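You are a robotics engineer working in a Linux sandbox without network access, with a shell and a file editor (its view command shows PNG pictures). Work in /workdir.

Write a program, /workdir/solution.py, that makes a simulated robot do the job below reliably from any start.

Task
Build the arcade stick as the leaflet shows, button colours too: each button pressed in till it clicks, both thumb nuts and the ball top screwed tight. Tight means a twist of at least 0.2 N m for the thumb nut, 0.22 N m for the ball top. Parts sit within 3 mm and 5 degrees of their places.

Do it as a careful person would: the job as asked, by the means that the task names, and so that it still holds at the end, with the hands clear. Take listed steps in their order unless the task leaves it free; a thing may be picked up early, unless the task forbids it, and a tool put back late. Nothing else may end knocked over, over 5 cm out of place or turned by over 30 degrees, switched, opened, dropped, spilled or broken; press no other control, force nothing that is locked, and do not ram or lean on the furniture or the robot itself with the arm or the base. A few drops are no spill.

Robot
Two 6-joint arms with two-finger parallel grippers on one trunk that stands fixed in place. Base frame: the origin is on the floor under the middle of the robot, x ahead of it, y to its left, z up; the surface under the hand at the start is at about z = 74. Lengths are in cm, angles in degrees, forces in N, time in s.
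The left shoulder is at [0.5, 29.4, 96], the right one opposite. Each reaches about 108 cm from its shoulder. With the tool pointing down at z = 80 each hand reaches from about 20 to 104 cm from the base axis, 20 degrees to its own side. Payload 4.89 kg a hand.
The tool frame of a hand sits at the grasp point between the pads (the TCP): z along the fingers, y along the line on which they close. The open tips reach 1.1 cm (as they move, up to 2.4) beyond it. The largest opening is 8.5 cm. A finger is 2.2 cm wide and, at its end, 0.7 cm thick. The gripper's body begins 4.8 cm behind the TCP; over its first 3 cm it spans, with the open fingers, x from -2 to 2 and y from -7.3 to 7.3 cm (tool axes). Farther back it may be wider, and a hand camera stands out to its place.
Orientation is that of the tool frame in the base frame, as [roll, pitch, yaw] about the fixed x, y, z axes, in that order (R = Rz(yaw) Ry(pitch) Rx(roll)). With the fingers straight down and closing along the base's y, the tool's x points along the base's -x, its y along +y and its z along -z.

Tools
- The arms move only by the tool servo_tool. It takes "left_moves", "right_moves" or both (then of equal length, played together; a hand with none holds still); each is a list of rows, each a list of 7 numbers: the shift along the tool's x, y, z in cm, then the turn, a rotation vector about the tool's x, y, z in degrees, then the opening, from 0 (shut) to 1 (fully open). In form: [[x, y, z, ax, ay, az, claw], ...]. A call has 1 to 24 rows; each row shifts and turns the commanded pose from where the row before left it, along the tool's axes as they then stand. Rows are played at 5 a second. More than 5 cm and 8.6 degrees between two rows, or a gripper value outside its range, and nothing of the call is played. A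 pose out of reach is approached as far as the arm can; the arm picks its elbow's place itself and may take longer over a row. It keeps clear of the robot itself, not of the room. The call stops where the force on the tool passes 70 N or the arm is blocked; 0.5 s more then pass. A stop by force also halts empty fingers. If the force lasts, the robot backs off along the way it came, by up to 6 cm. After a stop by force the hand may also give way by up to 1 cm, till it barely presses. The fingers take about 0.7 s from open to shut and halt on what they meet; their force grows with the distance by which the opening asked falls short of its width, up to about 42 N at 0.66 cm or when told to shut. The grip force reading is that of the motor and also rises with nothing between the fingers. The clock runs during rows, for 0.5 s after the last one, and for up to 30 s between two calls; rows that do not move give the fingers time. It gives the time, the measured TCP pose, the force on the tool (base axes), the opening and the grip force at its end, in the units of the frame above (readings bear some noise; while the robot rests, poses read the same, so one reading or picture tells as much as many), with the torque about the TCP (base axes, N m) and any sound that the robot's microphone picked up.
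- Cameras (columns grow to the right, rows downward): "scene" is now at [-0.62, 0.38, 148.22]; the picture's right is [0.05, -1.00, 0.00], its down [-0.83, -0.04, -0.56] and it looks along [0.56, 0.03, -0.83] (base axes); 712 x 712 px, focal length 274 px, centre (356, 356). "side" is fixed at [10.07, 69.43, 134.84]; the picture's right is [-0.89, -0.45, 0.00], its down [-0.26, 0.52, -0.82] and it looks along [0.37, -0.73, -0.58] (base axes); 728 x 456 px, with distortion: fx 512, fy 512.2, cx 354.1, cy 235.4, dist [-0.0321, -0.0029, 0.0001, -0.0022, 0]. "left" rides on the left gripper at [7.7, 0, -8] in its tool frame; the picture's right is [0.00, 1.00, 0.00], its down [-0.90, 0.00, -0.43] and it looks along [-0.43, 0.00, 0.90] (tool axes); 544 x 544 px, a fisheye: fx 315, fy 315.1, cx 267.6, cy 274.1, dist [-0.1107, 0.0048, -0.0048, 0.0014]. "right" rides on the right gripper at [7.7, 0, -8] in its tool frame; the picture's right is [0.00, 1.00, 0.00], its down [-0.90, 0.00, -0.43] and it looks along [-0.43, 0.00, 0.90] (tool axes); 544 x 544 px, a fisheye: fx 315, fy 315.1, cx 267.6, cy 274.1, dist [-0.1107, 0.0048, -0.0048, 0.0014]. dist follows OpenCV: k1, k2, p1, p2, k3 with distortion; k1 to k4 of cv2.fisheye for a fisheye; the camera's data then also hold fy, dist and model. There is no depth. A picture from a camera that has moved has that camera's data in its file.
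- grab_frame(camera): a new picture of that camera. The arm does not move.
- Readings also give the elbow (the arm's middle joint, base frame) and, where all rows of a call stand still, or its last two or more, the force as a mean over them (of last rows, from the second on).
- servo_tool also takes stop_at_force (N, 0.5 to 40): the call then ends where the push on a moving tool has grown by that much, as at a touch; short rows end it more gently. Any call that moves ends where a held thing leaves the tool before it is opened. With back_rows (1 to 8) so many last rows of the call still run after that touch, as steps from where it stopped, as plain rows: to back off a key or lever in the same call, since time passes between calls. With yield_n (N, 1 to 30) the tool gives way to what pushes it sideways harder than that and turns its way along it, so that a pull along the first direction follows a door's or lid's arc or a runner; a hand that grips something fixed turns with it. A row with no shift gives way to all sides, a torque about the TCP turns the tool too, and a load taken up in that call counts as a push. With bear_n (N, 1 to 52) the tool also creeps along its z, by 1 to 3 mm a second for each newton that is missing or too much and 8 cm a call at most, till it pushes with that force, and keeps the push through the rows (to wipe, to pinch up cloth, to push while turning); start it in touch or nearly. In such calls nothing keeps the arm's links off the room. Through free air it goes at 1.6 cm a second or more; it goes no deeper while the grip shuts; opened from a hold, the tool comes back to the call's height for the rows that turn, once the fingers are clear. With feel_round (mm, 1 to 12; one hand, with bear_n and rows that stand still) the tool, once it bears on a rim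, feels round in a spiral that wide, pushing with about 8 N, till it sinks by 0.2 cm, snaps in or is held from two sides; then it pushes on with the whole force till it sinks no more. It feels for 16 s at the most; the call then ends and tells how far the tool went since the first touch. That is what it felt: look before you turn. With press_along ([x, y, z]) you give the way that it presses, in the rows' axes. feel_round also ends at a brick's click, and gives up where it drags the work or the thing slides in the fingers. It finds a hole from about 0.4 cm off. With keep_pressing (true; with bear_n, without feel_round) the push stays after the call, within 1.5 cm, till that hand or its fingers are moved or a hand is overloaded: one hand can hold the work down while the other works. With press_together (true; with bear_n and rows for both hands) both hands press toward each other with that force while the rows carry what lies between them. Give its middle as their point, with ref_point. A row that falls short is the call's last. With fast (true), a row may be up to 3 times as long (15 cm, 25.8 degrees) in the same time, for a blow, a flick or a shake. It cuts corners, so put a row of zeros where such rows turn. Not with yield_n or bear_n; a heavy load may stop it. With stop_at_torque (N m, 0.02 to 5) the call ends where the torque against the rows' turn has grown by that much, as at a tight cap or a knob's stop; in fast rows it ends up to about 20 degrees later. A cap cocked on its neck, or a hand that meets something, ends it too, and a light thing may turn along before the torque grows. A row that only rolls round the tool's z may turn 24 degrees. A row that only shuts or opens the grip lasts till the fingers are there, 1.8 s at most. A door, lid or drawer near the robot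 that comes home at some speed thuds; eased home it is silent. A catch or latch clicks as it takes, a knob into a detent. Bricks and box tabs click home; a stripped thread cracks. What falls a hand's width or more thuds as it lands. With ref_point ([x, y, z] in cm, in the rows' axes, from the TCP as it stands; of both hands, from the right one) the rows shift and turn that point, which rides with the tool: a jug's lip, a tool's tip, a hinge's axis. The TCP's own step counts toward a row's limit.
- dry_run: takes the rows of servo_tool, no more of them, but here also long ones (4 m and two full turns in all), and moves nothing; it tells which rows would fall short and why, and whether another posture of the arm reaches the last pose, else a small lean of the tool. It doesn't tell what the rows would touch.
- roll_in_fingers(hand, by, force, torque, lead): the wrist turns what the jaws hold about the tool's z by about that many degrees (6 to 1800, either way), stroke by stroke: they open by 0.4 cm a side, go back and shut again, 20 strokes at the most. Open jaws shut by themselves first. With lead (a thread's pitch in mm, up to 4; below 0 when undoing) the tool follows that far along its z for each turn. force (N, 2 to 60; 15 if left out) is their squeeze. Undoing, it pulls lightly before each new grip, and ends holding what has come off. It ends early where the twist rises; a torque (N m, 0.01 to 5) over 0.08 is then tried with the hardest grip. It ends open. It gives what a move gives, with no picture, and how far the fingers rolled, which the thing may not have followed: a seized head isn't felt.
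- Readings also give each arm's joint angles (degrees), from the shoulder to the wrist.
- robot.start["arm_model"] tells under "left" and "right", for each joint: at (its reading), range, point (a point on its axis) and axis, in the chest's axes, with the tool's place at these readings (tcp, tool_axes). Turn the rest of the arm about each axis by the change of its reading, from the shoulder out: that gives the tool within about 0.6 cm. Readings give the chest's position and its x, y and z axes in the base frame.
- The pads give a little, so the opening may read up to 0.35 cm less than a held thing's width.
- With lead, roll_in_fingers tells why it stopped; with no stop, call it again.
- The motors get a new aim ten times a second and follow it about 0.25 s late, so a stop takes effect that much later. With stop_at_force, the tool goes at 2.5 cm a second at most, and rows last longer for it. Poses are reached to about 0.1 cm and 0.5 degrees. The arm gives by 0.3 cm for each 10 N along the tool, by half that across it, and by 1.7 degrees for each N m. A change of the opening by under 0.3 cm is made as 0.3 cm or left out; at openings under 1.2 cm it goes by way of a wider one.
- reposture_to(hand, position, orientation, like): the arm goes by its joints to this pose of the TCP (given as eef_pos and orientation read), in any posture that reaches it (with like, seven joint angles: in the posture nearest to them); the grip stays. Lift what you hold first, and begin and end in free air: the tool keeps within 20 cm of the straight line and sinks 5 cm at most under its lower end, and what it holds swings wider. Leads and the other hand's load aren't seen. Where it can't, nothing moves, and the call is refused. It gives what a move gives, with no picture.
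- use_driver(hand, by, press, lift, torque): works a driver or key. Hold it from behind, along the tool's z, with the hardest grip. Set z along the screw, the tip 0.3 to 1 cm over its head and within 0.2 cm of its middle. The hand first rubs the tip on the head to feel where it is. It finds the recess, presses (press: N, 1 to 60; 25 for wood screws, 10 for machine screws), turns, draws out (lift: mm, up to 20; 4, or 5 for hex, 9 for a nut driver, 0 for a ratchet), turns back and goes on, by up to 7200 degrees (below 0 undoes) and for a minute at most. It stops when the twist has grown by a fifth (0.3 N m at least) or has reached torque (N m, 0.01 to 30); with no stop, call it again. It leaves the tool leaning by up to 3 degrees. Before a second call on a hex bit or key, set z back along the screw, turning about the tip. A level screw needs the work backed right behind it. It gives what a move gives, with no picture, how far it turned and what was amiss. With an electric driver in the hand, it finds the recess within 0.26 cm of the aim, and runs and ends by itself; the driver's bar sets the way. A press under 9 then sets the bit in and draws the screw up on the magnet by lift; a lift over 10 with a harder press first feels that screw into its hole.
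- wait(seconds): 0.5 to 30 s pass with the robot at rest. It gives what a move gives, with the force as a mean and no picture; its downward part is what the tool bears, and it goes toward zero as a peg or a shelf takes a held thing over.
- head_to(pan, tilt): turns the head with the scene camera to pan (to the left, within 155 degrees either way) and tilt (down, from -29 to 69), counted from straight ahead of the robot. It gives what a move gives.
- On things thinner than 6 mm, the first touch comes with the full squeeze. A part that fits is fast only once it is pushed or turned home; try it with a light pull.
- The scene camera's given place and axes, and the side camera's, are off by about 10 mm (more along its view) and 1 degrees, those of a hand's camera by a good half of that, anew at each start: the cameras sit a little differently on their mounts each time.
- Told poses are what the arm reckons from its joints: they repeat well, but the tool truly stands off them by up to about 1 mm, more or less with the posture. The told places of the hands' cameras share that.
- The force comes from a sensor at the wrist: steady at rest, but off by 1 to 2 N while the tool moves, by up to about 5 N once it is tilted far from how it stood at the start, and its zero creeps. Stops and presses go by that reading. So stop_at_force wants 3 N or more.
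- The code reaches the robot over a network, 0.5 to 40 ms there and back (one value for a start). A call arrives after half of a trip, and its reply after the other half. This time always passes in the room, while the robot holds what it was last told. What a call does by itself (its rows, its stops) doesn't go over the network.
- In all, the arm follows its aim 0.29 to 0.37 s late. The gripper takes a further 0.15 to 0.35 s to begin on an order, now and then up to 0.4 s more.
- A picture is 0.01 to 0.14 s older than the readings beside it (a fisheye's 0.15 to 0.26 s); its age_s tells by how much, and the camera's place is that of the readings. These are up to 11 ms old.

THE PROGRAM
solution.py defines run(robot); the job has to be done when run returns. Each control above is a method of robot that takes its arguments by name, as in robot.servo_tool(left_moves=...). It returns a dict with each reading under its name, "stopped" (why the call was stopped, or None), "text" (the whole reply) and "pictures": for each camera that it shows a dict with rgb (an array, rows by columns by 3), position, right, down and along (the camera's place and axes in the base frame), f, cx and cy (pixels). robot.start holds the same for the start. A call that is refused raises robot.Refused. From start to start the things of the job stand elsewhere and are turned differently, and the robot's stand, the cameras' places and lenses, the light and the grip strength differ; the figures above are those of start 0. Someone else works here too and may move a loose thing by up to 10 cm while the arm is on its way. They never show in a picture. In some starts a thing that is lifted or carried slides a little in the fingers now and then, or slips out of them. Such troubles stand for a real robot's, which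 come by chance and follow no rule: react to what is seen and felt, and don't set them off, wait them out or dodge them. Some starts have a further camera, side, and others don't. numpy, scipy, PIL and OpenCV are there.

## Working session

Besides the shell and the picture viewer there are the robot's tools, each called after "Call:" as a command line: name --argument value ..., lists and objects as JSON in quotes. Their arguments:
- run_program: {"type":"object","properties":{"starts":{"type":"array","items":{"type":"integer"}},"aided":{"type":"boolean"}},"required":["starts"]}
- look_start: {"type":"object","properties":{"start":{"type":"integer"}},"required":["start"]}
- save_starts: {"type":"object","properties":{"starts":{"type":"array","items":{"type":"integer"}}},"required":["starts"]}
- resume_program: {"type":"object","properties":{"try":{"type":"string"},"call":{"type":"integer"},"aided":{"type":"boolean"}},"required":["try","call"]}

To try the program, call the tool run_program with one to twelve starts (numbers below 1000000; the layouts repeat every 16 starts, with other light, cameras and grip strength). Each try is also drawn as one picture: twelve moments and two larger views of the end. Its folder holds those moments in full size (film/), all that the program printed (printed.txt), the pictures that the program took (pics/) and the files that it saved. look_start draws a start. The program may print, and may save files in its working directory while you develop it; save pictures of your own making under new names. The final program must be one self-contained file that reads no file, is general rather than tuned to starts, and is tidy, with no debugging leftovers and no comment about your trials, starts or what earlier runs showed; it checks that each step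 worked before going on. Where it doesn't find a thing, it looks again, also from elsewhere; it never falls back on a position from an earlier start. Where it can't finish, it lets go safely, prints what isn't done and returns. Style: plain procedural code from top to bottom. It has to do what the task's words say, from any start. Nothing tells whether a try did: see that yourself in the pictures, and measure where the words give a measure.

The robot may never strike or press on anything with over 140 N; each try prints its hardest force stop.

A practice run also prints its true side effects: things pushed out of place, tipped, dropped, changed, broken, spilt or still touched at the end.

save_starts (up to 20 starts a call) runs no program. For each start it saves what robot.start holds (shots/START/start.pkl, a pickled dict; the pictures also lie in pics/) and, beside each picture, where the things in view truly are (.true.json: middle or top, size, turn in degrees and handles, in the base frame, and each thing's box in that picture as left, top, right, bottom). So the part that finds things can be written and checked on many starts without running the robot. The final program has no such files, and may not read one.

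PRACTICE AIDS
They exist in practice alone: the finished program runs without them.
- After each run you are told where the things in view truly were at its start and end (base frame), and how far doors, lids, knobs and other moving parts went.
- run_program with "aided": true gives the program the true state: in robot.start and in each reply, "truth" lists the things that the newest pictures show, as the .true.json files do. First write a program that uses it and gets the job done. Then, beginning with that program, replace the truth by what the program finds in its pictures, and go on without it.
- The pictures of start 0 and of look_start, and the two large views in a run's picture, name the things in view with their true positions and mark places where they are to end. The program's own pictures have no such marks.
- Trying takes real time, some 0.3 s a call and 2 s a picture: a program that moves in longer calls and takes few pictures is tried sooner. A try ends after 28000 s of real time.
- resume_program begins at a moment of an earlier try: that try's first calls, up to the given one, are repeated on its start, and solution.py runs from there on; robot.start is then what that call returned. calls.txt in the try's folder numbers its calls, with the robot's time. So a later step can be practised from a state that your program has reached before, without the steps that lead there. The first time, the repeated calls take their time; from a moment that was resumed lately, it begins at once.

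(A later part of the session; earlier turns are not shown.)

```bash
cd /workdir && cat src/35_flat.py src/40_blobs.py src/45_round.py
```

```text
# ---------------------------------------------------------------- flat parts
# A flat part is searched for by the edges at one level of its outline. Its frame lies on its
# upper face, height over what it rests on. Edges whose wall faces the camera show as double
# lines, so they count only where walls_hidden. A fit needs a support of least.

def flat_part(name, outlines, height, least, level=0.0, walls_hidden=False):
    outline = np.vstack(outlines)
    return SimpleNamespace(name=name, outline=outline, height=height, least=least, level=level,
                           walls_hidden=walls_hidden, size=np.abs(outline[:, :2]).max(0))


PANEL = flat_part("top panel", [rectangle(0, 0, 0, *CASE_HALF, 1, 0.5), circle(*LEVER_PLACE, 0, 1.2, 1, True)]
                  + [circle(*stud, 0, 0.35, 1, True) for stud in STUDS]
                  + [circle(*place, 0, HOLE_RADIUS[colour], 1, True) for colour, place in BUTTONS], PANEL_ON_RAILS, 0.7)
CASE = flat_part("case", [rectangle(0, 0, 0, 12.48, 7.99, -1, 0.5), rectangle(*LEVER_PLACE, -3.05, 2.8, 2.8, 1)]
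                 + [circle(*stud, 0, 0.69, 1) for stud in STUDS]
                 + [circle(BOARD_PLACE[0] + x, 0, -3.4, 0.48, 1) for x in (-3.4, 3.4)], CASE_HEIGHT, 0.6)
LEVER = flat_part("lever unit", [rectangle(0, 0, 0, 2.65, 2.65, 0, 0.2)], 2.9, 0.8, walls_hidden=True)
BOARD = flat_part("encoder board", [np.array([row for row in rectangle(0, 0, 0, 4.0, 1.8, 0, 0.2) if abs(row[0]) > 2.9]),
                                    circle(-3.4, 0, 0, 0.28, 0, True), circle(3.4, 0, 0, 0.28, 0, True),
                                    rectangle(-0.7, 0, 0.1, 0.5, 0.5, 0, 0.1), rectangle(1.85, 1.11, 1.0, 0.65, 0.69, 0, 0.15),
                                    rectangle(0, -1.44, 0.8, 2.73, 0.36, 1, 0.2), rectangle(-1.15, 1.44, 0.8, 1.57, 0.36, 1, 0.2)],
                  0.16, 0.77, level=0.8)


def fit_flat(views, shape, start, spread, reaches=(6, 4, 3, 2, 2), covered=()):
    """Refines a flat part's pose. covered lists the (place, radius) of what stands on it."""
    outline = shape.outline
    for place, radius in covered:
        outline = outline[level_distance(outline[:, :2], place) > radius]

    def edges_of(view, frame):
        to_camera = unit(seen_from(frame, view.pos) - outline[:, :3])
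        return outline[shape.walls_hidden | ((to_camera * outline[:, 3:6]).sum(1) < 0.05)]

    return fit_edges(views, edges_of, start, spread, reaches)


def find_flat(view, shape, near, reach, yaws=range(0, 360, 4), covered=()):
    """The pose of the part within reach of a place and at about its height, or None."""
    edges = shape.outline[np.abs(shape.outline[:, 2] - shape.level) < 0.25]
    guesses = match_outline(view, edges, near + shape.level * UP, (reach, reach), yaws, 0.12 + shape.size[0] / 100, 5)
    fits = [fit_flat([view], shape, pose(guess.pos - shape.level * UP, guess.rot), [0.6, 0.6, 0.6, 2, 2, 3],
                     (8, 6, 4, 3, 2, 2), covered) for guess in guesses]
    return max((fit for fit in fits if fit.support > shape.least and fit.count > 70),
               key=lambda fit: fit.support, default=None)


def calibrate(arm, panel):
    """Learns how the camera sits on the hand, from views of the panel and a touch on it.
    Returns the panel's pose."""
    yaw = natural_yaw(arm, panel.pos) / 2
    stations = [pose(panel.pos + 9.5 * UP, tool_rotation(yaw + turn)) for turn in (-70, 0, 70)]
    stations += [viewpoint(panel.pos, 20, yaw + 50, 27), viewpoint(panel.pos, 21, yaw, -15)]
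    points, sights = PANEL.outline[::4, :3], []
    for station in stations:
        move(arm, station, gap=FULL_GAP)
        view = look(arm)
        fit = find_flat(view, PANEL, panel.pos, 2.5, heading(panel.rot[:, 0]) + np.arange(-6, 7, 2))
        if fit:
            sights.append((view, project(view, points @ fit.rot.T + fit.pos)))
    require(len(sights) >= 4, "the top panel is not where it was seen")

    def misses(x, touched):
        placed = nudged(panel, x[6:])
        return np.concatenate([(project(mounted(view, x[:6]), points @ placed.rot.T + placed.pos) - pixels)
                               [in_picture(view, pixels)].ravel() for view, pixels in sights]
                              + [x[:6], np.full(50, 0 if touched is None else 20 * (placed.pos[2] - touched))])

    result = least_squares(misses, np.r_[arm.mount, np.zeros(6)], loss="soft_l1", args=(None,))
    spot = point_of(nudged(panel, result.x[6:]), *PANEL_WEB)
    move(arm, pose(spot + 8 * UP, tool_rotation(yaw)), gap=0)
    touched = touch_height(arm, spot, 1.8)
    move(arm, at_height(arm.aim, spot[2] + 9.5))
    result = least_squares(misses, result.x, loss="soft_l1", args=(touched,))
    require(abs(touched - spot[2]) < 1.1 and np.median(np.abs(result.fun)) < 1, "the views of the panel disagree")
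    arm.mount = result.x[:6]
    return nudged(panel, result.x[6:])


# ---------------------------------------------------------------- patches of colour

def tints(rgb):
    """For each colour, how strongly each pixel shows it, and from what strength on that counts."""
    r, g, b = np.moveaxis(np.log(rgb.astype(np.float32) + 8), -1, 0)
    return {"red": (np.maximum(r - np.maximum(g, b), 0.1), 0.35),
            "yellow": (np.maximum(np.minimum(r, g) - b, 0.1), 0.2),
            "green": (np.maximum(g - np.maximum(r, b), 0.0), 0.12),
            "blue": (np.maximum(b - g, 0.0), 0.15),
            "white": (np.minimum(np.minimum(r, g), b), 0.14),
            "grey": (np.minimum(r - b, -0.1), 0.3),
            "black": (-np.maximum(np.maximum(r, g), b), 0.55)}


def standing_out(strength, length):
    """What is left of the strength when all that runs on for this many cells is taken off."""
    ground = []
    for angle in range(0, 180, 15):
        line = np.zeros((2 * (length // 2) + 1,) * 2, np.uint8)
        end = np.round(spin(angle)[:2, 0] * (length // 2)).astype(int)
        cv2.line(line, tuple((length // 2 - end).tolist()), tuple((length // 2 + end).tolist()), 1)
        ground.append(cv2.morphologyEx(strength, cv2.MORPH_OPEN, line))
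    return strength - np.max(ground, 0)


def find_blobs(view, centre, half, cell=0.15):
    grid = level_grid(centre, half, cell)
    pixels = project(view, grid)
    image = cv2.GaussianBlur(sample(view.rgb, pixels), (0, 0), 0.9)
    coarse = grid[::4, ::4]
    hidden = behind_hand(view, coarse.reshape(-1, 3)).reshape(coarse.shape[:2])
    hidden = cv2.dilate(cv2.resize(hidden.astype(np.uint8), grid.shape[1::-1]), np.ones((7, 7)))
    seen = in_picture(view, pixels) & (hidden == 0)
    blobs = []
    for colour, (strength, least) in tints(image).items():
        strength = standing_out(strength, int(8 / cell))
        mask = cv2.morphologyEx(((strength > least) & seen).astype(np.uint8), cv2.MORPH_CLOSE, np.ones((3, 3)))
        cv2.drawContours(mask, cv2.findContours(mask, cv2.RETR_EXTERNAL, cv2.CHAIN_APPROX_SIMPLE)[0], -1, 1, -1)
        depth = cv2.distanceTransform(np.pad(mask, 1), cv2.DIST_L2, 5)[1:-1, 1:-1] * cell
        depth = cv2.GaussianBlur(depth, (0, 0), 0.7) + 0.06
        while depth.max() > (0.45 if colour == "black" else 0.8):
            _, radius, _, (column, row) = cv2.minMaxLoc(depth)
            cv2.circle(depth, (column, row), int((radius + 1.0) / cell), 0, -1)
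            blobs.append(SimpleNamespace(colour=colour, pos=grid[row, column], radius=radius))
    return blobs


# ---------------------------------------------------------------- round parts
# A round part's frame lies in its middle, with z along its axis. Its profile lists (z, radius)
# from the bottom up; its rings are circles that show on it within its silhouette.
# A fit needs a support of least. depth is how far below its middle the finger tips go, stand the
# height of the stand that it comes on, and tilts are the poses that it is searched in.

def round_part(name, profile, rings, least, depth=0.0, stand=0.0, tilts=(0, 20, 40, 62, 83, 140, 180)):
    profile = np.array([(profile[0][0], 0), *profile, (profile[-1][0], 0)])
    return SimpleNamespace(name=name, profile=profile, rings=rings, least=least, depth=depth, stand=stand,
                           tilts=tilts, radius=profile[:, 1].max(), half=-profile[0, 0])


BIG_BUTTON = round_part("button", [(-1.4, 1.33), (-1.18, 1.46), (0.68, 1.46), (0.68, 1.7), (0.78, 1.68), (0.95, 1.4),
                                   (0.95, 1.25), (1.27, 1.24), (1.42, 0.8)], [(1.27, 1.24)], 0.42, -0.1)
SMALL_BUTTON = round_part("small button", [(-1.3, 0.97), (-1.08, 1.15), (0.5, 1.15), (0.5, 1.38), (0.7, 1.36),
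                                           (0.7, 0.96), (1.1, 0.94), (1.28, 0.68)], [(1.1, 0.94)], 0.3, -0.05)
NUT = round_part("thumb nut", [(-0.7, 0.6), (-0.4, 0.6), (-0.4, 1.28), (0.48, 1.28), (0.66, 1.19)],
                 [(0.66, 1.19), (0.66, 0.33), (-0.7, 0.33)], 0.58, 0.25)
SLEEVE = round_part("sleeve", [(-1.6, 0.65), (1.6, 0.65)], [(1.6, 0.5), (-1.6, 0.5)], 0.56, -0.3, tilts=(0, 75, 90))
WASHER = round_part("washer", [(-0.1, 1.9), (0.1, 1.9)], [(0.1, 0.71)], 0.6, 0.45, stand=1.0, tilts=(0, 20))
BALL = round_part("ball top", [(1.75 * np.sin(a), 1.75 * np.cos(a)) for a in np.linspace(-1.3, 1.5, 15)], [], 0.85, 0.8,
                  stand=0.3, tilts=(0,))
SHAFT = round_part("shaft", [(-1.85, 0.45), (0.8, 0.45), (0.8, 0.3), (1.85, 0.3)], [], 0.3)
SHAPES_IN = {"red": [BIG_BUTTON, BALL], "yellow": [BIG_BUTTON, NUT], "green": [BIG_BUTTON], "blue": [BIG_BUTTON],
             "white": [SMALL_BUTTON, NUT], "black": [SMALL_BUTTON, SLEEVE, WASHER]}


def round_edges(shape):
    """A function that gives the part's visible edges for a view and a pose."""
    heights, radii = shape.profile.T
    corners = [circle(0, 0, z, r, 0) for z, r in shape.profile[1:-1]]
    rings = [circle(0, 0, z, r, 0) for z, r in shape.rings]
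    slopes = np.diff(shape.profile, axis=0)

    def edges_of(view, frame):
        eye, rows = (view.pos - frame.pos) @ frame.rot, list(rings)
        for i, edges in enumerate(corners):
            sight = eye - edges[:, :3]
            below, above = (dz * (sight * edges[:, 3:6]).sum(1) > dr * sight[:, 2] for dz, dr in slopes[i:i + 2])
            if tuple(shape.profile[i + 1]) not in shape.rings:
                rows.append(edges[below != above])
        for (z, r), (dz, dr) in zip(shape.profile, slopes):
            if dr == 0 and np.hypot(*eye[:2]) > 2 * r:
                for side in (1, -1):
                    outward = spin(heading(eye) + side * np.degrees(np.arccos(r / np.hypot(*eye[:2]))))[:, 0]
                    count = int(dz * np.hypot(*unit(eye)[:2]) / 0.2)
                    rows += [[*(r * outward + h * UP), *outward, *UP, 0] for h in np.linspace(z, z + dz, count + 2)[1:-1]]
        rows = np.vstack(rows)
        sight = rows[:, None, :3] + unit(eye - rows[:, None, :3]) * np.geomspace(0.08, 4, 28)[:, None]
        inside = np.interp(sight[..., 2], heights, radii, 0, 0) - np.hypot(sight[..., 0], sight[..., 1])
        return rows[(inside < 0.02).all(1)]

    return edges_of


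def resting_height(shape, axis):
    """How high the part's middle is over its lowest point when its axis points this way."""
    return (shape.profile @ [-axis[2], np.hypot(*axis[:2])]).max()


def fit_round(views, shape, near, ground, least_tilt, reach=1.3):
    """The pose in which this part, resting near that place, best explains the pictures, or None.
    It counts as upright unless a tilt of more than least_tilt is clearly better."""
    edges_of, fields = round_edges(shape), [edge_field(view.rgb) for view in views]
    lifts = (-TRAY_THICKNESS, -0.3, 0.0, shape.stand)
    shifts = np.vstack([level_grid([0, 0, lift], (reach, reach), 0.13).reshape(-1, 3) for lift in sorted(set(lifts))])
    guesses = []
    for tilt in shape.tilts:
        for azimuth in np.linspace(0, 360, 1 + int(20 * np.sin(np.radians(tilt))), endpoint=False):
            rot = spin(azimuth) @ rotation([0, tilt, 0])
            frame, score = pose([near[0], near[1], ground + resting_height(shape, rot[:, 2])], rot), 0
            for view, field in zip(views, fields):
                pixels, normals, seen = projected_edges(view, edges_of(view, frame), frame)
                moved = project(view, frame.pos + shifts) - project(view, frame.pos)
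                at = np.clip(np.round(pixels[seen] + moved[:, None]).astype(int), 0, len(field) - 1)
                score = score + (field[at[..., 1], at[..., 0]] @ (normals[seen] @ [1, -1j]) ** 2).real - 0.2 * seen.sum()
            guesses.append((score.max(), pose(frame.pos + shifts[score.argmax()], rot)))
    upright = fit_edges(views, edges_of, guesses[0][1], [0.3, 0.3, 0.3, 0, 0, 0], (5, 4, 3, 3, 2, 2), 6)
    tilted = [fit_edges(views, edges_of, guess, [0.3, 0.3, 0.3, 10, 10, 10], (4, 3, 3, 2, 2), 6)
              for _, guess in sorted(guesses, key=lambda g: -g[0])[:4]]
    fits = [fit for fit in tilted if tilt_of(fit) > least_tilt and fit.support > max(shape.least, 0.55)]
    fits += [upright] if upright.support > shape.least else []
    for fit in fits:
        fit.shape, fit.score = shape, fit.count * (2 - 1 / fit.support)
    return max(fits, key=lambda fit: fit.score + 45 * (fit is upright), default=None)


def colour_of(views, fit):
    """The colour that most of the part shows."""
    inner, outer = [], []
    for view in views:
        facing = rotation(swing(UP, view.pos - fit.pos))
        radius = 0.4 if fit.shape is SLEEVE else 0.8 * fit.shape.radius
        for found, radii in ((inner, np.linspace(0.5, 1, 4) * radius), (outer, [2.4, 2.8])):
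            points = np.vstack([circle(0, 0, 0, r, 0)[:, :3] for r in radii]) @ facing.T + fit.pos
            found.append(sample(view.rgb, project(view, points)[None])[0])
    inner, outer = np.vstack(inner), np.vstack(outer)
    shares = {colour: np.mean(strength > 0.12 + 2 * least) for colour, (strength, least) in tints(inner).items()
              if colour in ("red", "yellow", "green", "blue")}
    if max(shares.values()) > 0.3:
        return max(shares, key=shares.get)
    return "white" if np.median(inner.max(1)) > 0.8 * np.median(outer.max(1)) else "black"


def recognise(views, near, ground, colour):
    """Which of the parts that come in this colour rests near that place, and how, or None."""
    fits = [fit_round(views, shape, near, ground, 55 if shape is SMALL_BUTTON and colour == "black" else 9)
            for shape in SHAPES_IN[colour]]
    part = max(filter(None, fits), key=lambda fit: fit.score, default=None)
    if part:
        part.colour = colour_of(views, part)
        if part.shape is NUT and part.colour == "white":        # brass that glares
            part.colour = "yellow"
    return part


def hole_in_ball(view, ball):
    """The direction in which the ball's threaded hole faces, if the picture shows it."""
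    flat = level_grid([0, 0, 0], (1, 1), 0.04).reshape(-1, 3)
    flat = flat[np.linalg.norm(flat, axis=1) < 0.94]
    flat[:, 2] = np.sqrt(1 - (flat ** 2).sum(1))
    directions = flat @ rotation(swing(UP, view.pos - ball.pos)).T
    red = sample(view.rgb[..., 0], project(view, ball.pos + 1.7 * directions)[None])[0] + 10.0
    apart = np.degrees(np.arccos(np.clip(directions @ directions.T, -1, 1)))
    spot, ring = apart < 8, (apart > 16) & (apart < 26)
    darkness = (ring @ red / ring.sum(1)) / (spot @ red / spot.sum(1))
    return directions[darkness.argmax()] if darkness.max() > 1.9 else None
```

```bash
cd /workdir && cat src/50_bench.py src/60_handle.py
```

```text
# ---------------------------------------------------------------- what lies where

WRIST_BOXES = np.array([((-4.3, -4.5, -30.0), (4.3, 4.5, -7.8)), ((2.0, -2.5, -10.5), (9.7, 2.5, -6.5))])
LEAFLET_SLOPE = 0.53
SURVEYS = [[(-14, -10), (5, -10), (25, -10), (25, 14), (4, 12)],
           [(16, 4), (34, 6), (34, -14), (16, -14), (-3, -14), (-26, -12), (-26, 10), (-8, 10), (2, 2)]]


def new_bench():
    """blobs are the patches of colour seen so far, fitted what stands on the panel, ruled_out the
    places already looked at in vain, and hints the places to look at first."""
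    fitted = [SimpleNamespace(place=stud, radius=0.4, top=1.2, colour=None) for stud in STUDS]
    return SimpleNamespace(case=None, panel=None, closed=False, fitted=fitted, shaft=LEVER_PLACE, blobs=[],
                           ruled_out=[], hints=[], leaflet=np.empty((0, 3)), snags=np.empty((0, 3)))


def facing(bench):
    """The tool's yaw with the camera toward the front of the case."""
    return heading(bench.case.rot[:, 1])


def post(place, bottom, top, radius):
    return np.vstack([circle(place[0], place[1], z, r, 0)[::2, :3]
                      for z in np.arange(top, bottom, -0.9) for r in (radius, radius / 2)])


def obstacles(arm, bench):
    """Points on everything that the hand has to keep clear of."""
    case = [rectangle(0, 0, z, *CASE_HALF, 0, 0.5)[:, :3] for z in np.arange(0, -CASE_HEIGHT, -0.9)]
    case += [post(thing.place, 0, thing.top, thing.radius) for thing in bench.fitted]
    points = [(np.vstack(case) + PANEL_THICKNESS * UP) @ bench.case.rot.T + bench.case.pos, bench.leaflet, bench.snags]
    if not bench.closed and not (arm.held and arm.held.shape is PANEL):
        points.append(PANEL.outline[:, :3] @ bench.panel.rot.T + bench.panel.pos)
    return np.vstack(points + [post(blob.pos, arm.tray - 0.5, arm.tray + 3, min(blob.radius + 0.1, 1.75))
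                               for blob in bench.blobs if not over_case(bench, blob.pos)])


def room(points, tool, gap):
    """How far the hand stays from the nearest of the points; below 0 it hits one."""
    local = seen_from(tool, points[np.linalg.norm(points - tool.pos, axis=1) < 24])
    boxes = np.vstack([hand_boxes(gap), WRIST_BOXES])
    beyond = np.maximum(boxes.min(1)[:, None] - local, local - boxes.max(1)[:, None])
    return (np.linalg.norm(np.maximum(beyond, 0), axis=2) + np.minimum(beyond.max(2), 0)).min(initial=10)


def over_case(bench, pos, margin=0.0):
    return np.all(np.abs(seen_from(bench.case, pos)[..., :2]) < np.add(CASE_HALF, margin), axis=-1)


def find_leaflet(views, bench, cell=0.3):
    """Points on the leaflet: the leaning plane behind the case on which the views agree."""
    def on_plane(x, foot, height):
        local = np.stack([x, foot + LEAFLET_SLOPE * height, height - CASE_HEIGHT - TRAY_THICKNESS], -1)
        return local @ bench.case.rot.T + bench.case.pos

    xs, feet, agreement = np.arange(-40, 40, cell), np.arange(9, 26, 0.4), []
    x, height = np.meshgrid(xs, np.arange(1, 16, cell))
    for foot in feet:
        prints = []
        for view in views:
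            pixels = project(view, on_plane(x, foot, height))
            grey = sample(view.rgb, pixels).mean(2)
            fine = cv2.GaussianBlur(grey, (0, 0), 0.8) - cv2.GaussianBlur(grey, (0, 0), 3)
            prints.append(fine / np.sqrt(cv2.GaussianBlur(fine ** 2, (0, 0), 3) + 16) * in_picture(view, pixels))
        agreement.append((np.sum(prints, 0) ** 2 - np.sum(np.square(prints), 0)).mean(0) / 2)
    agreement = np.minimum(cv2.blur(np.array(agreement), (9, 1)), 1.0) - 0.35
    found = []
    for middle in feet[8:-8]:
        for slope in np.arange(-0.26, 0.27, 0.02):
            line = middle + slope * xs
            total = np.cumsum(agreement[np.abs(line - feet[:, None]).argmin(0), np.arange(len(xs))])
            last = (total - np.minimum.accumulate(total)).argmax()
            first = total[:last + 1].argmin()
            found.append((total[last] - total[first], middle, slope, xs[first], xs[last]))
    _, middle, slope, left, right = max(found)
    if right - left < 15:
        middle, slope, left, right = 12.0, 0.0, -25.0, 25.0     # not seen: keep off the whole back
    x, height = np.meshgrid(np.arange(right + 1, min(left, right - 44) - 1, -0.8), np.arange(0, 28, 0.8))
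    return on_plane(x, middle + slope * x - 0.4, height).reshape(-1, 3)


def note_blobs(arm, bench, view):
    """Adds the view's patches of colour that may be loose parts on the table or on the panel."""
    level, top = arm.tray + 1.5, bench.case.pos[2] + 1.2
    for blob in find_blobs(view, on_level(view, view.centre, level), (19, 19)):
        sight = blob.pos + np.linspace(0, 1, 30)[:, None] * (view.pos - blob.pos)
        x, y, _ = seen_from(bench.case, blob.pos)
        if not (abs(x) < 48 and -28.5 < y < 26) or np.any(level_distance(bench.leaflet, blob.pos) < 1):
            continue
        if not np.any(over_case(bench, sight, 0.4) & (sight[:, 2] < top)):
            if bench.closed or np.any(np.abs(seen_from(bench.panel, blob.pos)[:2]) > np.add(CASE_HALF, 0.8)):
                bench.blobs.append(blob)
        elif bench.closed:
            blob.pos = on_level(view, project(view, blob.pos), top)
            local = seen_from(bench.case, blob.pos)[:2]
            if over_case(bench, blob.pos) and all(level_distance(local, thing.place) > 1.8 for thing in bench.fitted):
                bench.blobs.append(blob)


def forget_blobs(bench, pos, radius):
    bench.blobs = [blob for blob in bench.blobs if level_distance(blob.pos, pos) > radius]


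def survey(arm, bench, stations, turn=0):
    bench.blobs, bench.ruled_out, views = [], [], []
    for x, y in stations:
        target = pose(point_of(bench.case, x, y, 14), tool_rotation(facing(bench) + turn))
        travel(arm, target, target.pos[2], gap=FULL_GAP)
        views.append(look(arm))
    if not len(bench.leaflet):
        bench.leaflet = find_leaflet(views, bench)
    for view in views:
        note_blobs(arm, bench, view)


def look_closely(arm, bench, place):
    """Two views of a place from different sides."""
    over = np.array([place[0], place[1], arm.tray + CRUISE + 1.5 * over_case(bench, place)])
    middle = natural_yaw(arm, over)
    views = []
    for turn in sorted((-35, 35), key=lambda turn: abs(middle + turn - yaw_and_lean(arm, arm.aim)[0])):
        travel(arm, pose(over, tool_rotation(middle + turn)), over[2], gap=FULL_GAP)
        views.append(look(arm))
    forget_blobs(bench, over, 7.5)
    known = bench.blobs
    bench.blobs = []
    for view in views:
        note_blobs(arm, bench, view)
    bench.blobs = known + [blob for blob in bench.blobs if level_distance(blob.pos, over) < 13]
    return views


def likely_places(bench, shape, colour):
    """Where the part may lie, the likeliest place first."""
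    tint = {"black": ("black", "grey"), "yellow": ("yellow", "white") if shape is NUT else ("yellow",)}.get(colour, (colour,))
    blobs = [blob for blob in bench.blobs if blob.colour in tint]
    places = []
    for blob in blobs:
        mates = [mate for mate in blobs if level_distance(mate.pos, blob.pos) < 1.5]
        weights = [np.exp(-((mate.radius - 0.93 * shape.radius) / 0.3) ** 2) / (1 if mate.colour == tint[0] else 2) + 0.02
                   for mate in mates]
        pos = np.average([mate.pos for mate in mates], axis=0, weights=weights)
        x, y, _ = seen_from(bench.case, pos)
        off_tray = max(0, abs(x) - 38, y - 13, -y - 24)
        places.append((max(weights) * min(len(mates), 3) ** 0.5 / (1 + off_tray / 2 + 3 * over_case(bench, pos)), pos))
    return [pos for _, pos in sorted(places, key=lambda place: -place[0])
            if all(level_distance(pos, other) > 1.7 or seen not in (shape.name + colour, "")
                   for other, seen in bench.ruled_out)]


def find_round(arm, bench, shape, colour):
    """Looks for the part at the likely places, and surveys the table anew when they run out."""
    for stations, turn in [(None, 0), (SURVEYS[0], 0), (SURVEYS[1], 0), (SURVEYS[0] + SURVEYS[1], 50)]:
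        if stations:
            survey(arm, bench, stations, turn)
        for _ in range(6):
            places = [bench.hints.pop()] if bench.hints else likely_places(bench, shape, colour)
            if not places:
                break
            views = look_closely(arm, bench, places[0])
            near = next((pos for pos in likely_places(bench, shape, colour) if level_distance(pos, places[0]) < 2.5), places[0])
            ground = bench.panel.pos[2] if over_case(bench, near) else arm.tray
            part = recognise(views, near, ground, colour)
            if part and part.shape is shape and part.colour == colour:
                settle(arm, bench, part, ground, views)
                return part
            bench.ruled_out += [(pos, shape.name + colour) for pos in (places[0], near)]
    require(False, f"no {colour} {shape.name} was found")


def settle(arm, bench, part, ground, views):
    """Completes a found part: what it rests on, and which way a ball's hole faces."""
    lowest = part.pos[2] - resting_height(part.shape, part.rot[:, 2])
    levels = [ground] if over_case(bench, part.pos) else [ground, ground - TRAY_THICKNESS, ground + part.shape.stand]
    part.ground = min(levels, key=lambda level: abs(level - lowest))
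    if abs(part.ground - lowest) < 0.25:
        part.pos[2] += part.ground - lowest
    forget_blobs(bench, part.pos, max(part.shape.radius, part.shape.half) + 0.5)
    if part.shape is BALL:
        hole = find_hole(arm, bench, part, views)
        part.rot = np.eye(3) if hole is None else rotation(swing(UP, -hole))


def find_hole(arm, bench, ball, views):
    """Looks for the ball's hole from above, then from all sides; unseen, it faces down."""
    holes = [hole for hole in (hole_in_ball(view, ball) for view in views) if hole is not None]
    points = obstacles(arm, bench)
    for turn in (-120, -40, 40, 120):
        station = viewpoint(ball.pos, 19, natural_yaw(arm, ball.pos) + turn, -22)
        if not holes and room(points, station, FULL_GAP) > 1:
            travel(arm, station, arm.tray + CRUISE)
            holes = [hole for hole in [hole_in_ball(look(arm), ball)] if hole is not None]
    return unit(np.sum(holes, 0)) if holes else None


def find_in_view(arm, shape, places, height, yaw):
    """Looks for a flat part from over each place in turn, and returns it once it is right below."""
    places = [np.array(place[:2], float) for place in places]
    for _ in range(len(places) + 4):
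        if not places:
            break
        over = np.array([*places.pop(0), arm.tray + height])
        travel(arm, pose(over, tool_rotation(yaw)), over[2], gap=FULL_GAP)
        view = look(arm)
        part = find_flat(view, shape, on_level(view, view.centre, arm.tray + shape.height), 6 + 0.7 * height)
        if part and level_distance(part.pos, over) < 0.5 * height - 2:
            return part
        if part:
            places.insert(0, part.pos[:2])
    require(False, f"the {shape.name} was not found")


# ---------------------------------------------------------------- taking, carrying, putting down

LEAN_DOWN, LEAN_UP = -30, 60                  # the pitches between which the hand clears the tray


def grip_option(tool, cost=0.0, **more):
    return SimpleNamespace(pos=tool.pos, rot=tool.rot, cost=cost, **more)


def choose_grip(arm, bench, options, width):
    """The grip and the opening that keep the hand clearest of everything else."""
    points = obstacles(arm, bench)

    def merit(choice):
        tool, gap = choice
        turn = abs(yaw_and_lean(arm, tool)[0] - natural_yaw(arm, tool.pos))
        clear = room(points, tool, gap)
        return min(clear, 0.7) - 1.5 * (clear < 0.05) - 3 * (turn > 160) - turn / 600 - tool.cost + 0.4 * gap

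    return max(((tool, width + extra) for tool in options for extra in (1.4, 0.7)), key=merit)


def grasp(arm, bench, shape, part, tool, gap, width, hang):
    """Lowers the open fingers round the part and shuts them. hang is how far the part or the
    fingers reach below the TCP."""
    travel(arm, at_height(tool, max(arm.tray + CRUISE - 1, tool.pos[2] + 5)), arm.tray + CRUISE - 1, gap=gap)
    if feel_down(arm, tool.pos[2], 5, 0.5) > tool.pos[2] + 0.35:
        tips = [point_of(tool_pose(arm), x, side * (gap / 2 + 0.4), tip_reach(gap)) for x in (-1, 0, 1) for side in (-1, 1)]
        bench.snags = np.vstack([bench.snags, tips])
        require(False, f"a finger met something beside the {shape.name}")
    shut = set_gap(arm, 0)
    require(abs(shut - width) < 0.4, f"the fingers did not shut on the {shape.name}")
    bench.snags = np.empty((0, 3))
    grip = compose(inverse(tool_pose(arm)), part)
    arm.held = SimpleNamespace(pos=grip.pos, rot=grip.rot, shape=shape, width=shut, gap=gap, hang=hang, home=arm.aim)


def carry(arm, bench, target):
    """Takes the held part to a tool pose, just over whatever is on the way."""
    points, way = obstacles(arm, bench), np.linspace(arm.aim.pos, target.pos, 25)
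    spread = 14 if arm.held.shape is PANEL else 5.5
    below = points[(level_distance(points[:, None], way).min(1) < spread) & (points[:, 2] < arm.tray + 9.5)]
    travel(arm, target, below[:, 2].max(initial=arm.tray + 2) + 0.9 + arm.held.hang, step=3.0)


def release(arm, gap):
    """Opens the fingers and lifts the hand straight off."""
    arm.held = None
    set_gap(arm, gap)
    move(arm, at_height(arm.aim, max(arm.tray + CRUISE, arm.aim.pos[2] + 4)))


def put_down(arm, bench):
    """Sets the held part down at its home."""
    home = arm.held.home
    carry(arm, bench, at_height(home, home.pos[2] + 1.5))
    feel_down(arm, home.pos[2] - 0.9, 3, 0.2)
    bench.hints = [compose(tool_pose(arm), arm.held).pos]
    release(arm, arm.held.gap)


def grip_at(part, rot, depth, floor):
    """The tool pose with the finger tips this far beyond the part's middle, but over the floor."""
    tip = tip_reach(2 * part.shape.radius)
    tool = pose(part.pos - (tip - depth) * rot[:, 2], rot)
    corners = [point_of(tool, x, y * (part.shape.radius + 1.3), tip) for x in (-1.12, 1.12) for y in (-1, 1)]
    return at_height(tool, tool.pos[2] + max(0, floor - min(corner[2] for corner in corners)))


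def work_spot(arm, bench):
    """A free place on the tray before the case, where the hand can lean both ways along its front."""
    points, yaw = obstacles(arm, bench), facing(bench) + 90
    spots = [point_of(bench.case, x, y, -CASE_HEIGHT) for y in (-16, -17.5, -14.5) for x in range(-12, 12, 2)]

    def merit(spot):
        tools = [pose(spot + 1.4 * UP - 2 * rot[:, 2], rot) for rot in (tool_rotation(yaw, p) for p in (LEAN_DOWN, 0, LEAN_UP))]
        return min([1.2, level_distance(points, spot).min() - 3] + [room(points, tool, 4.8) for tool in tools])

    return max(spots, key=merit), yaw


def resting_pose(part, grip, rot, spot):
    """The tool pose, turned as rot, in which the part that it holds rests at the spot."""
    held = compose(inverse(grip), part)
    middle = spot + resting_height(part.shape, (rot @ held.rot)[:, 2]) * UP
    return pose(middle - rot @ held.pos, rot)


def stand_up(arm, bench, part):
    """Takes a tilted or lying part to the work spot and turns it toward upright on the way. Where
    the hand has no room to lean, the part is only laid there, ready for the next turn."""
    spot, spot_yaw = work_spot(arm, bench)
    axis, tilt = part.rot[:, 2], tilt_of(part)
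    floor = max(part.ground, arm.tray if tilt < 55 else 0) + 0.12
    options = []
    if tilt < 24:
        for yaw in range(0, 360, 15):
            rot = rotation(swing(UP, axis)) @ tool_rotation(yaw)
            options.append(grip_option(grip_at(part, rot, max(part.shape.depth, 0.2), floor), end=tool_rotation(spot_yaw)))
    else:
        turn = min(90, tilt if tilt < 105 else tilt - 90)
        for side in (1, -1):
            yaw, end_yaw = heading(-side * axis), spot_yaw + 90 * (side - 1)
            first = min(0, max(LEAN_DOWN, 50 - turn)) if side > 0 else 0
            for pitch, end, cost in [(first, first + side * turn, 0.0), (0, 0, 1.0 if tilt > 45 else 0.3)]:
                if LEAN_DOWN <= end <= LEAN_UP:
                    grip = grip_at(part, tool_rotation(yaw, pitch), 0.45 if end > 45 else 0.7, floor)
                    options.append(grip_option(grip, cost, end=tool_rotation(spot_yaw if end else end_yaw, end)))
    width = 2 * part.shape.radius
    tool, gap = choose_grip(arm, bench, options, width)
    grasp(arm, bench, part.shape, part, tool, gap, width, 4.3)
    arm.held.home = resting_pose(part, tool_pose(arm), tool.end, spot)
    put_down(arm, bench)


def fetch_round(arm, bench, shape, colour):
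    """Finds the part, stands it up if need be, and takes it upright."""
    for _ in range(5):
        part = find_round(arm, bench, shape, colour)
        if tilt_of(part) < 1:
            break
        stand_up(arm, bench, part)
    require(tilt_of(part) < 1, f"the {shape.name} would not stand up")
    floor = min(part.ground, arm.tray) + (-0.1 if shape is WASHER else 0.15)
    options = [grip_option(grip_at(part, tool_rotation(yaw), shape.depth, floor)) for yaw in range(0, 360, 10)]
    tool, gap = choose_grip(arm, bench, options, 2 * shape.radius)
    hang = max(tool.pos[2] - part.pos[2] + shape.half, tip_reach(2 * shape.radius))
    grasp(arm, bench, shape, part, tool, gap, 2 * shape.radius, hang)
    arm.held.pos[1] = 0
    if part.ground < arm.tray - 0.3 or over_case(bench, part.pos):
        spot, yaw = work_spot(arm, bench)
        arm.held.home = resting_pose(part, tool_pose(arm), tool_rotation(yaw), spot)


def held_over(arm, frame):
    """The tool pose that brings the held part into this pose."""
    return compose(frame, inverse(arm.held))


def insert(arm, goal, enough, force, spiral):
    """Lowers the held part to the goal. If it stops above enough, the hand feels for the way in.
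    Both are heights of the part. Returns the height that it reached."""
    drop = -(arm.aim.rot @ arm.held.pos)[2]
    height = feel_down(arm, goal + drop, 3, 0.2) - drop
    if height > enough:
        height = press(arm, force, feel_round=spiral) - drop
    require(height < enough, f"the {arm.held.shape.name} did not go in")
    return height
```

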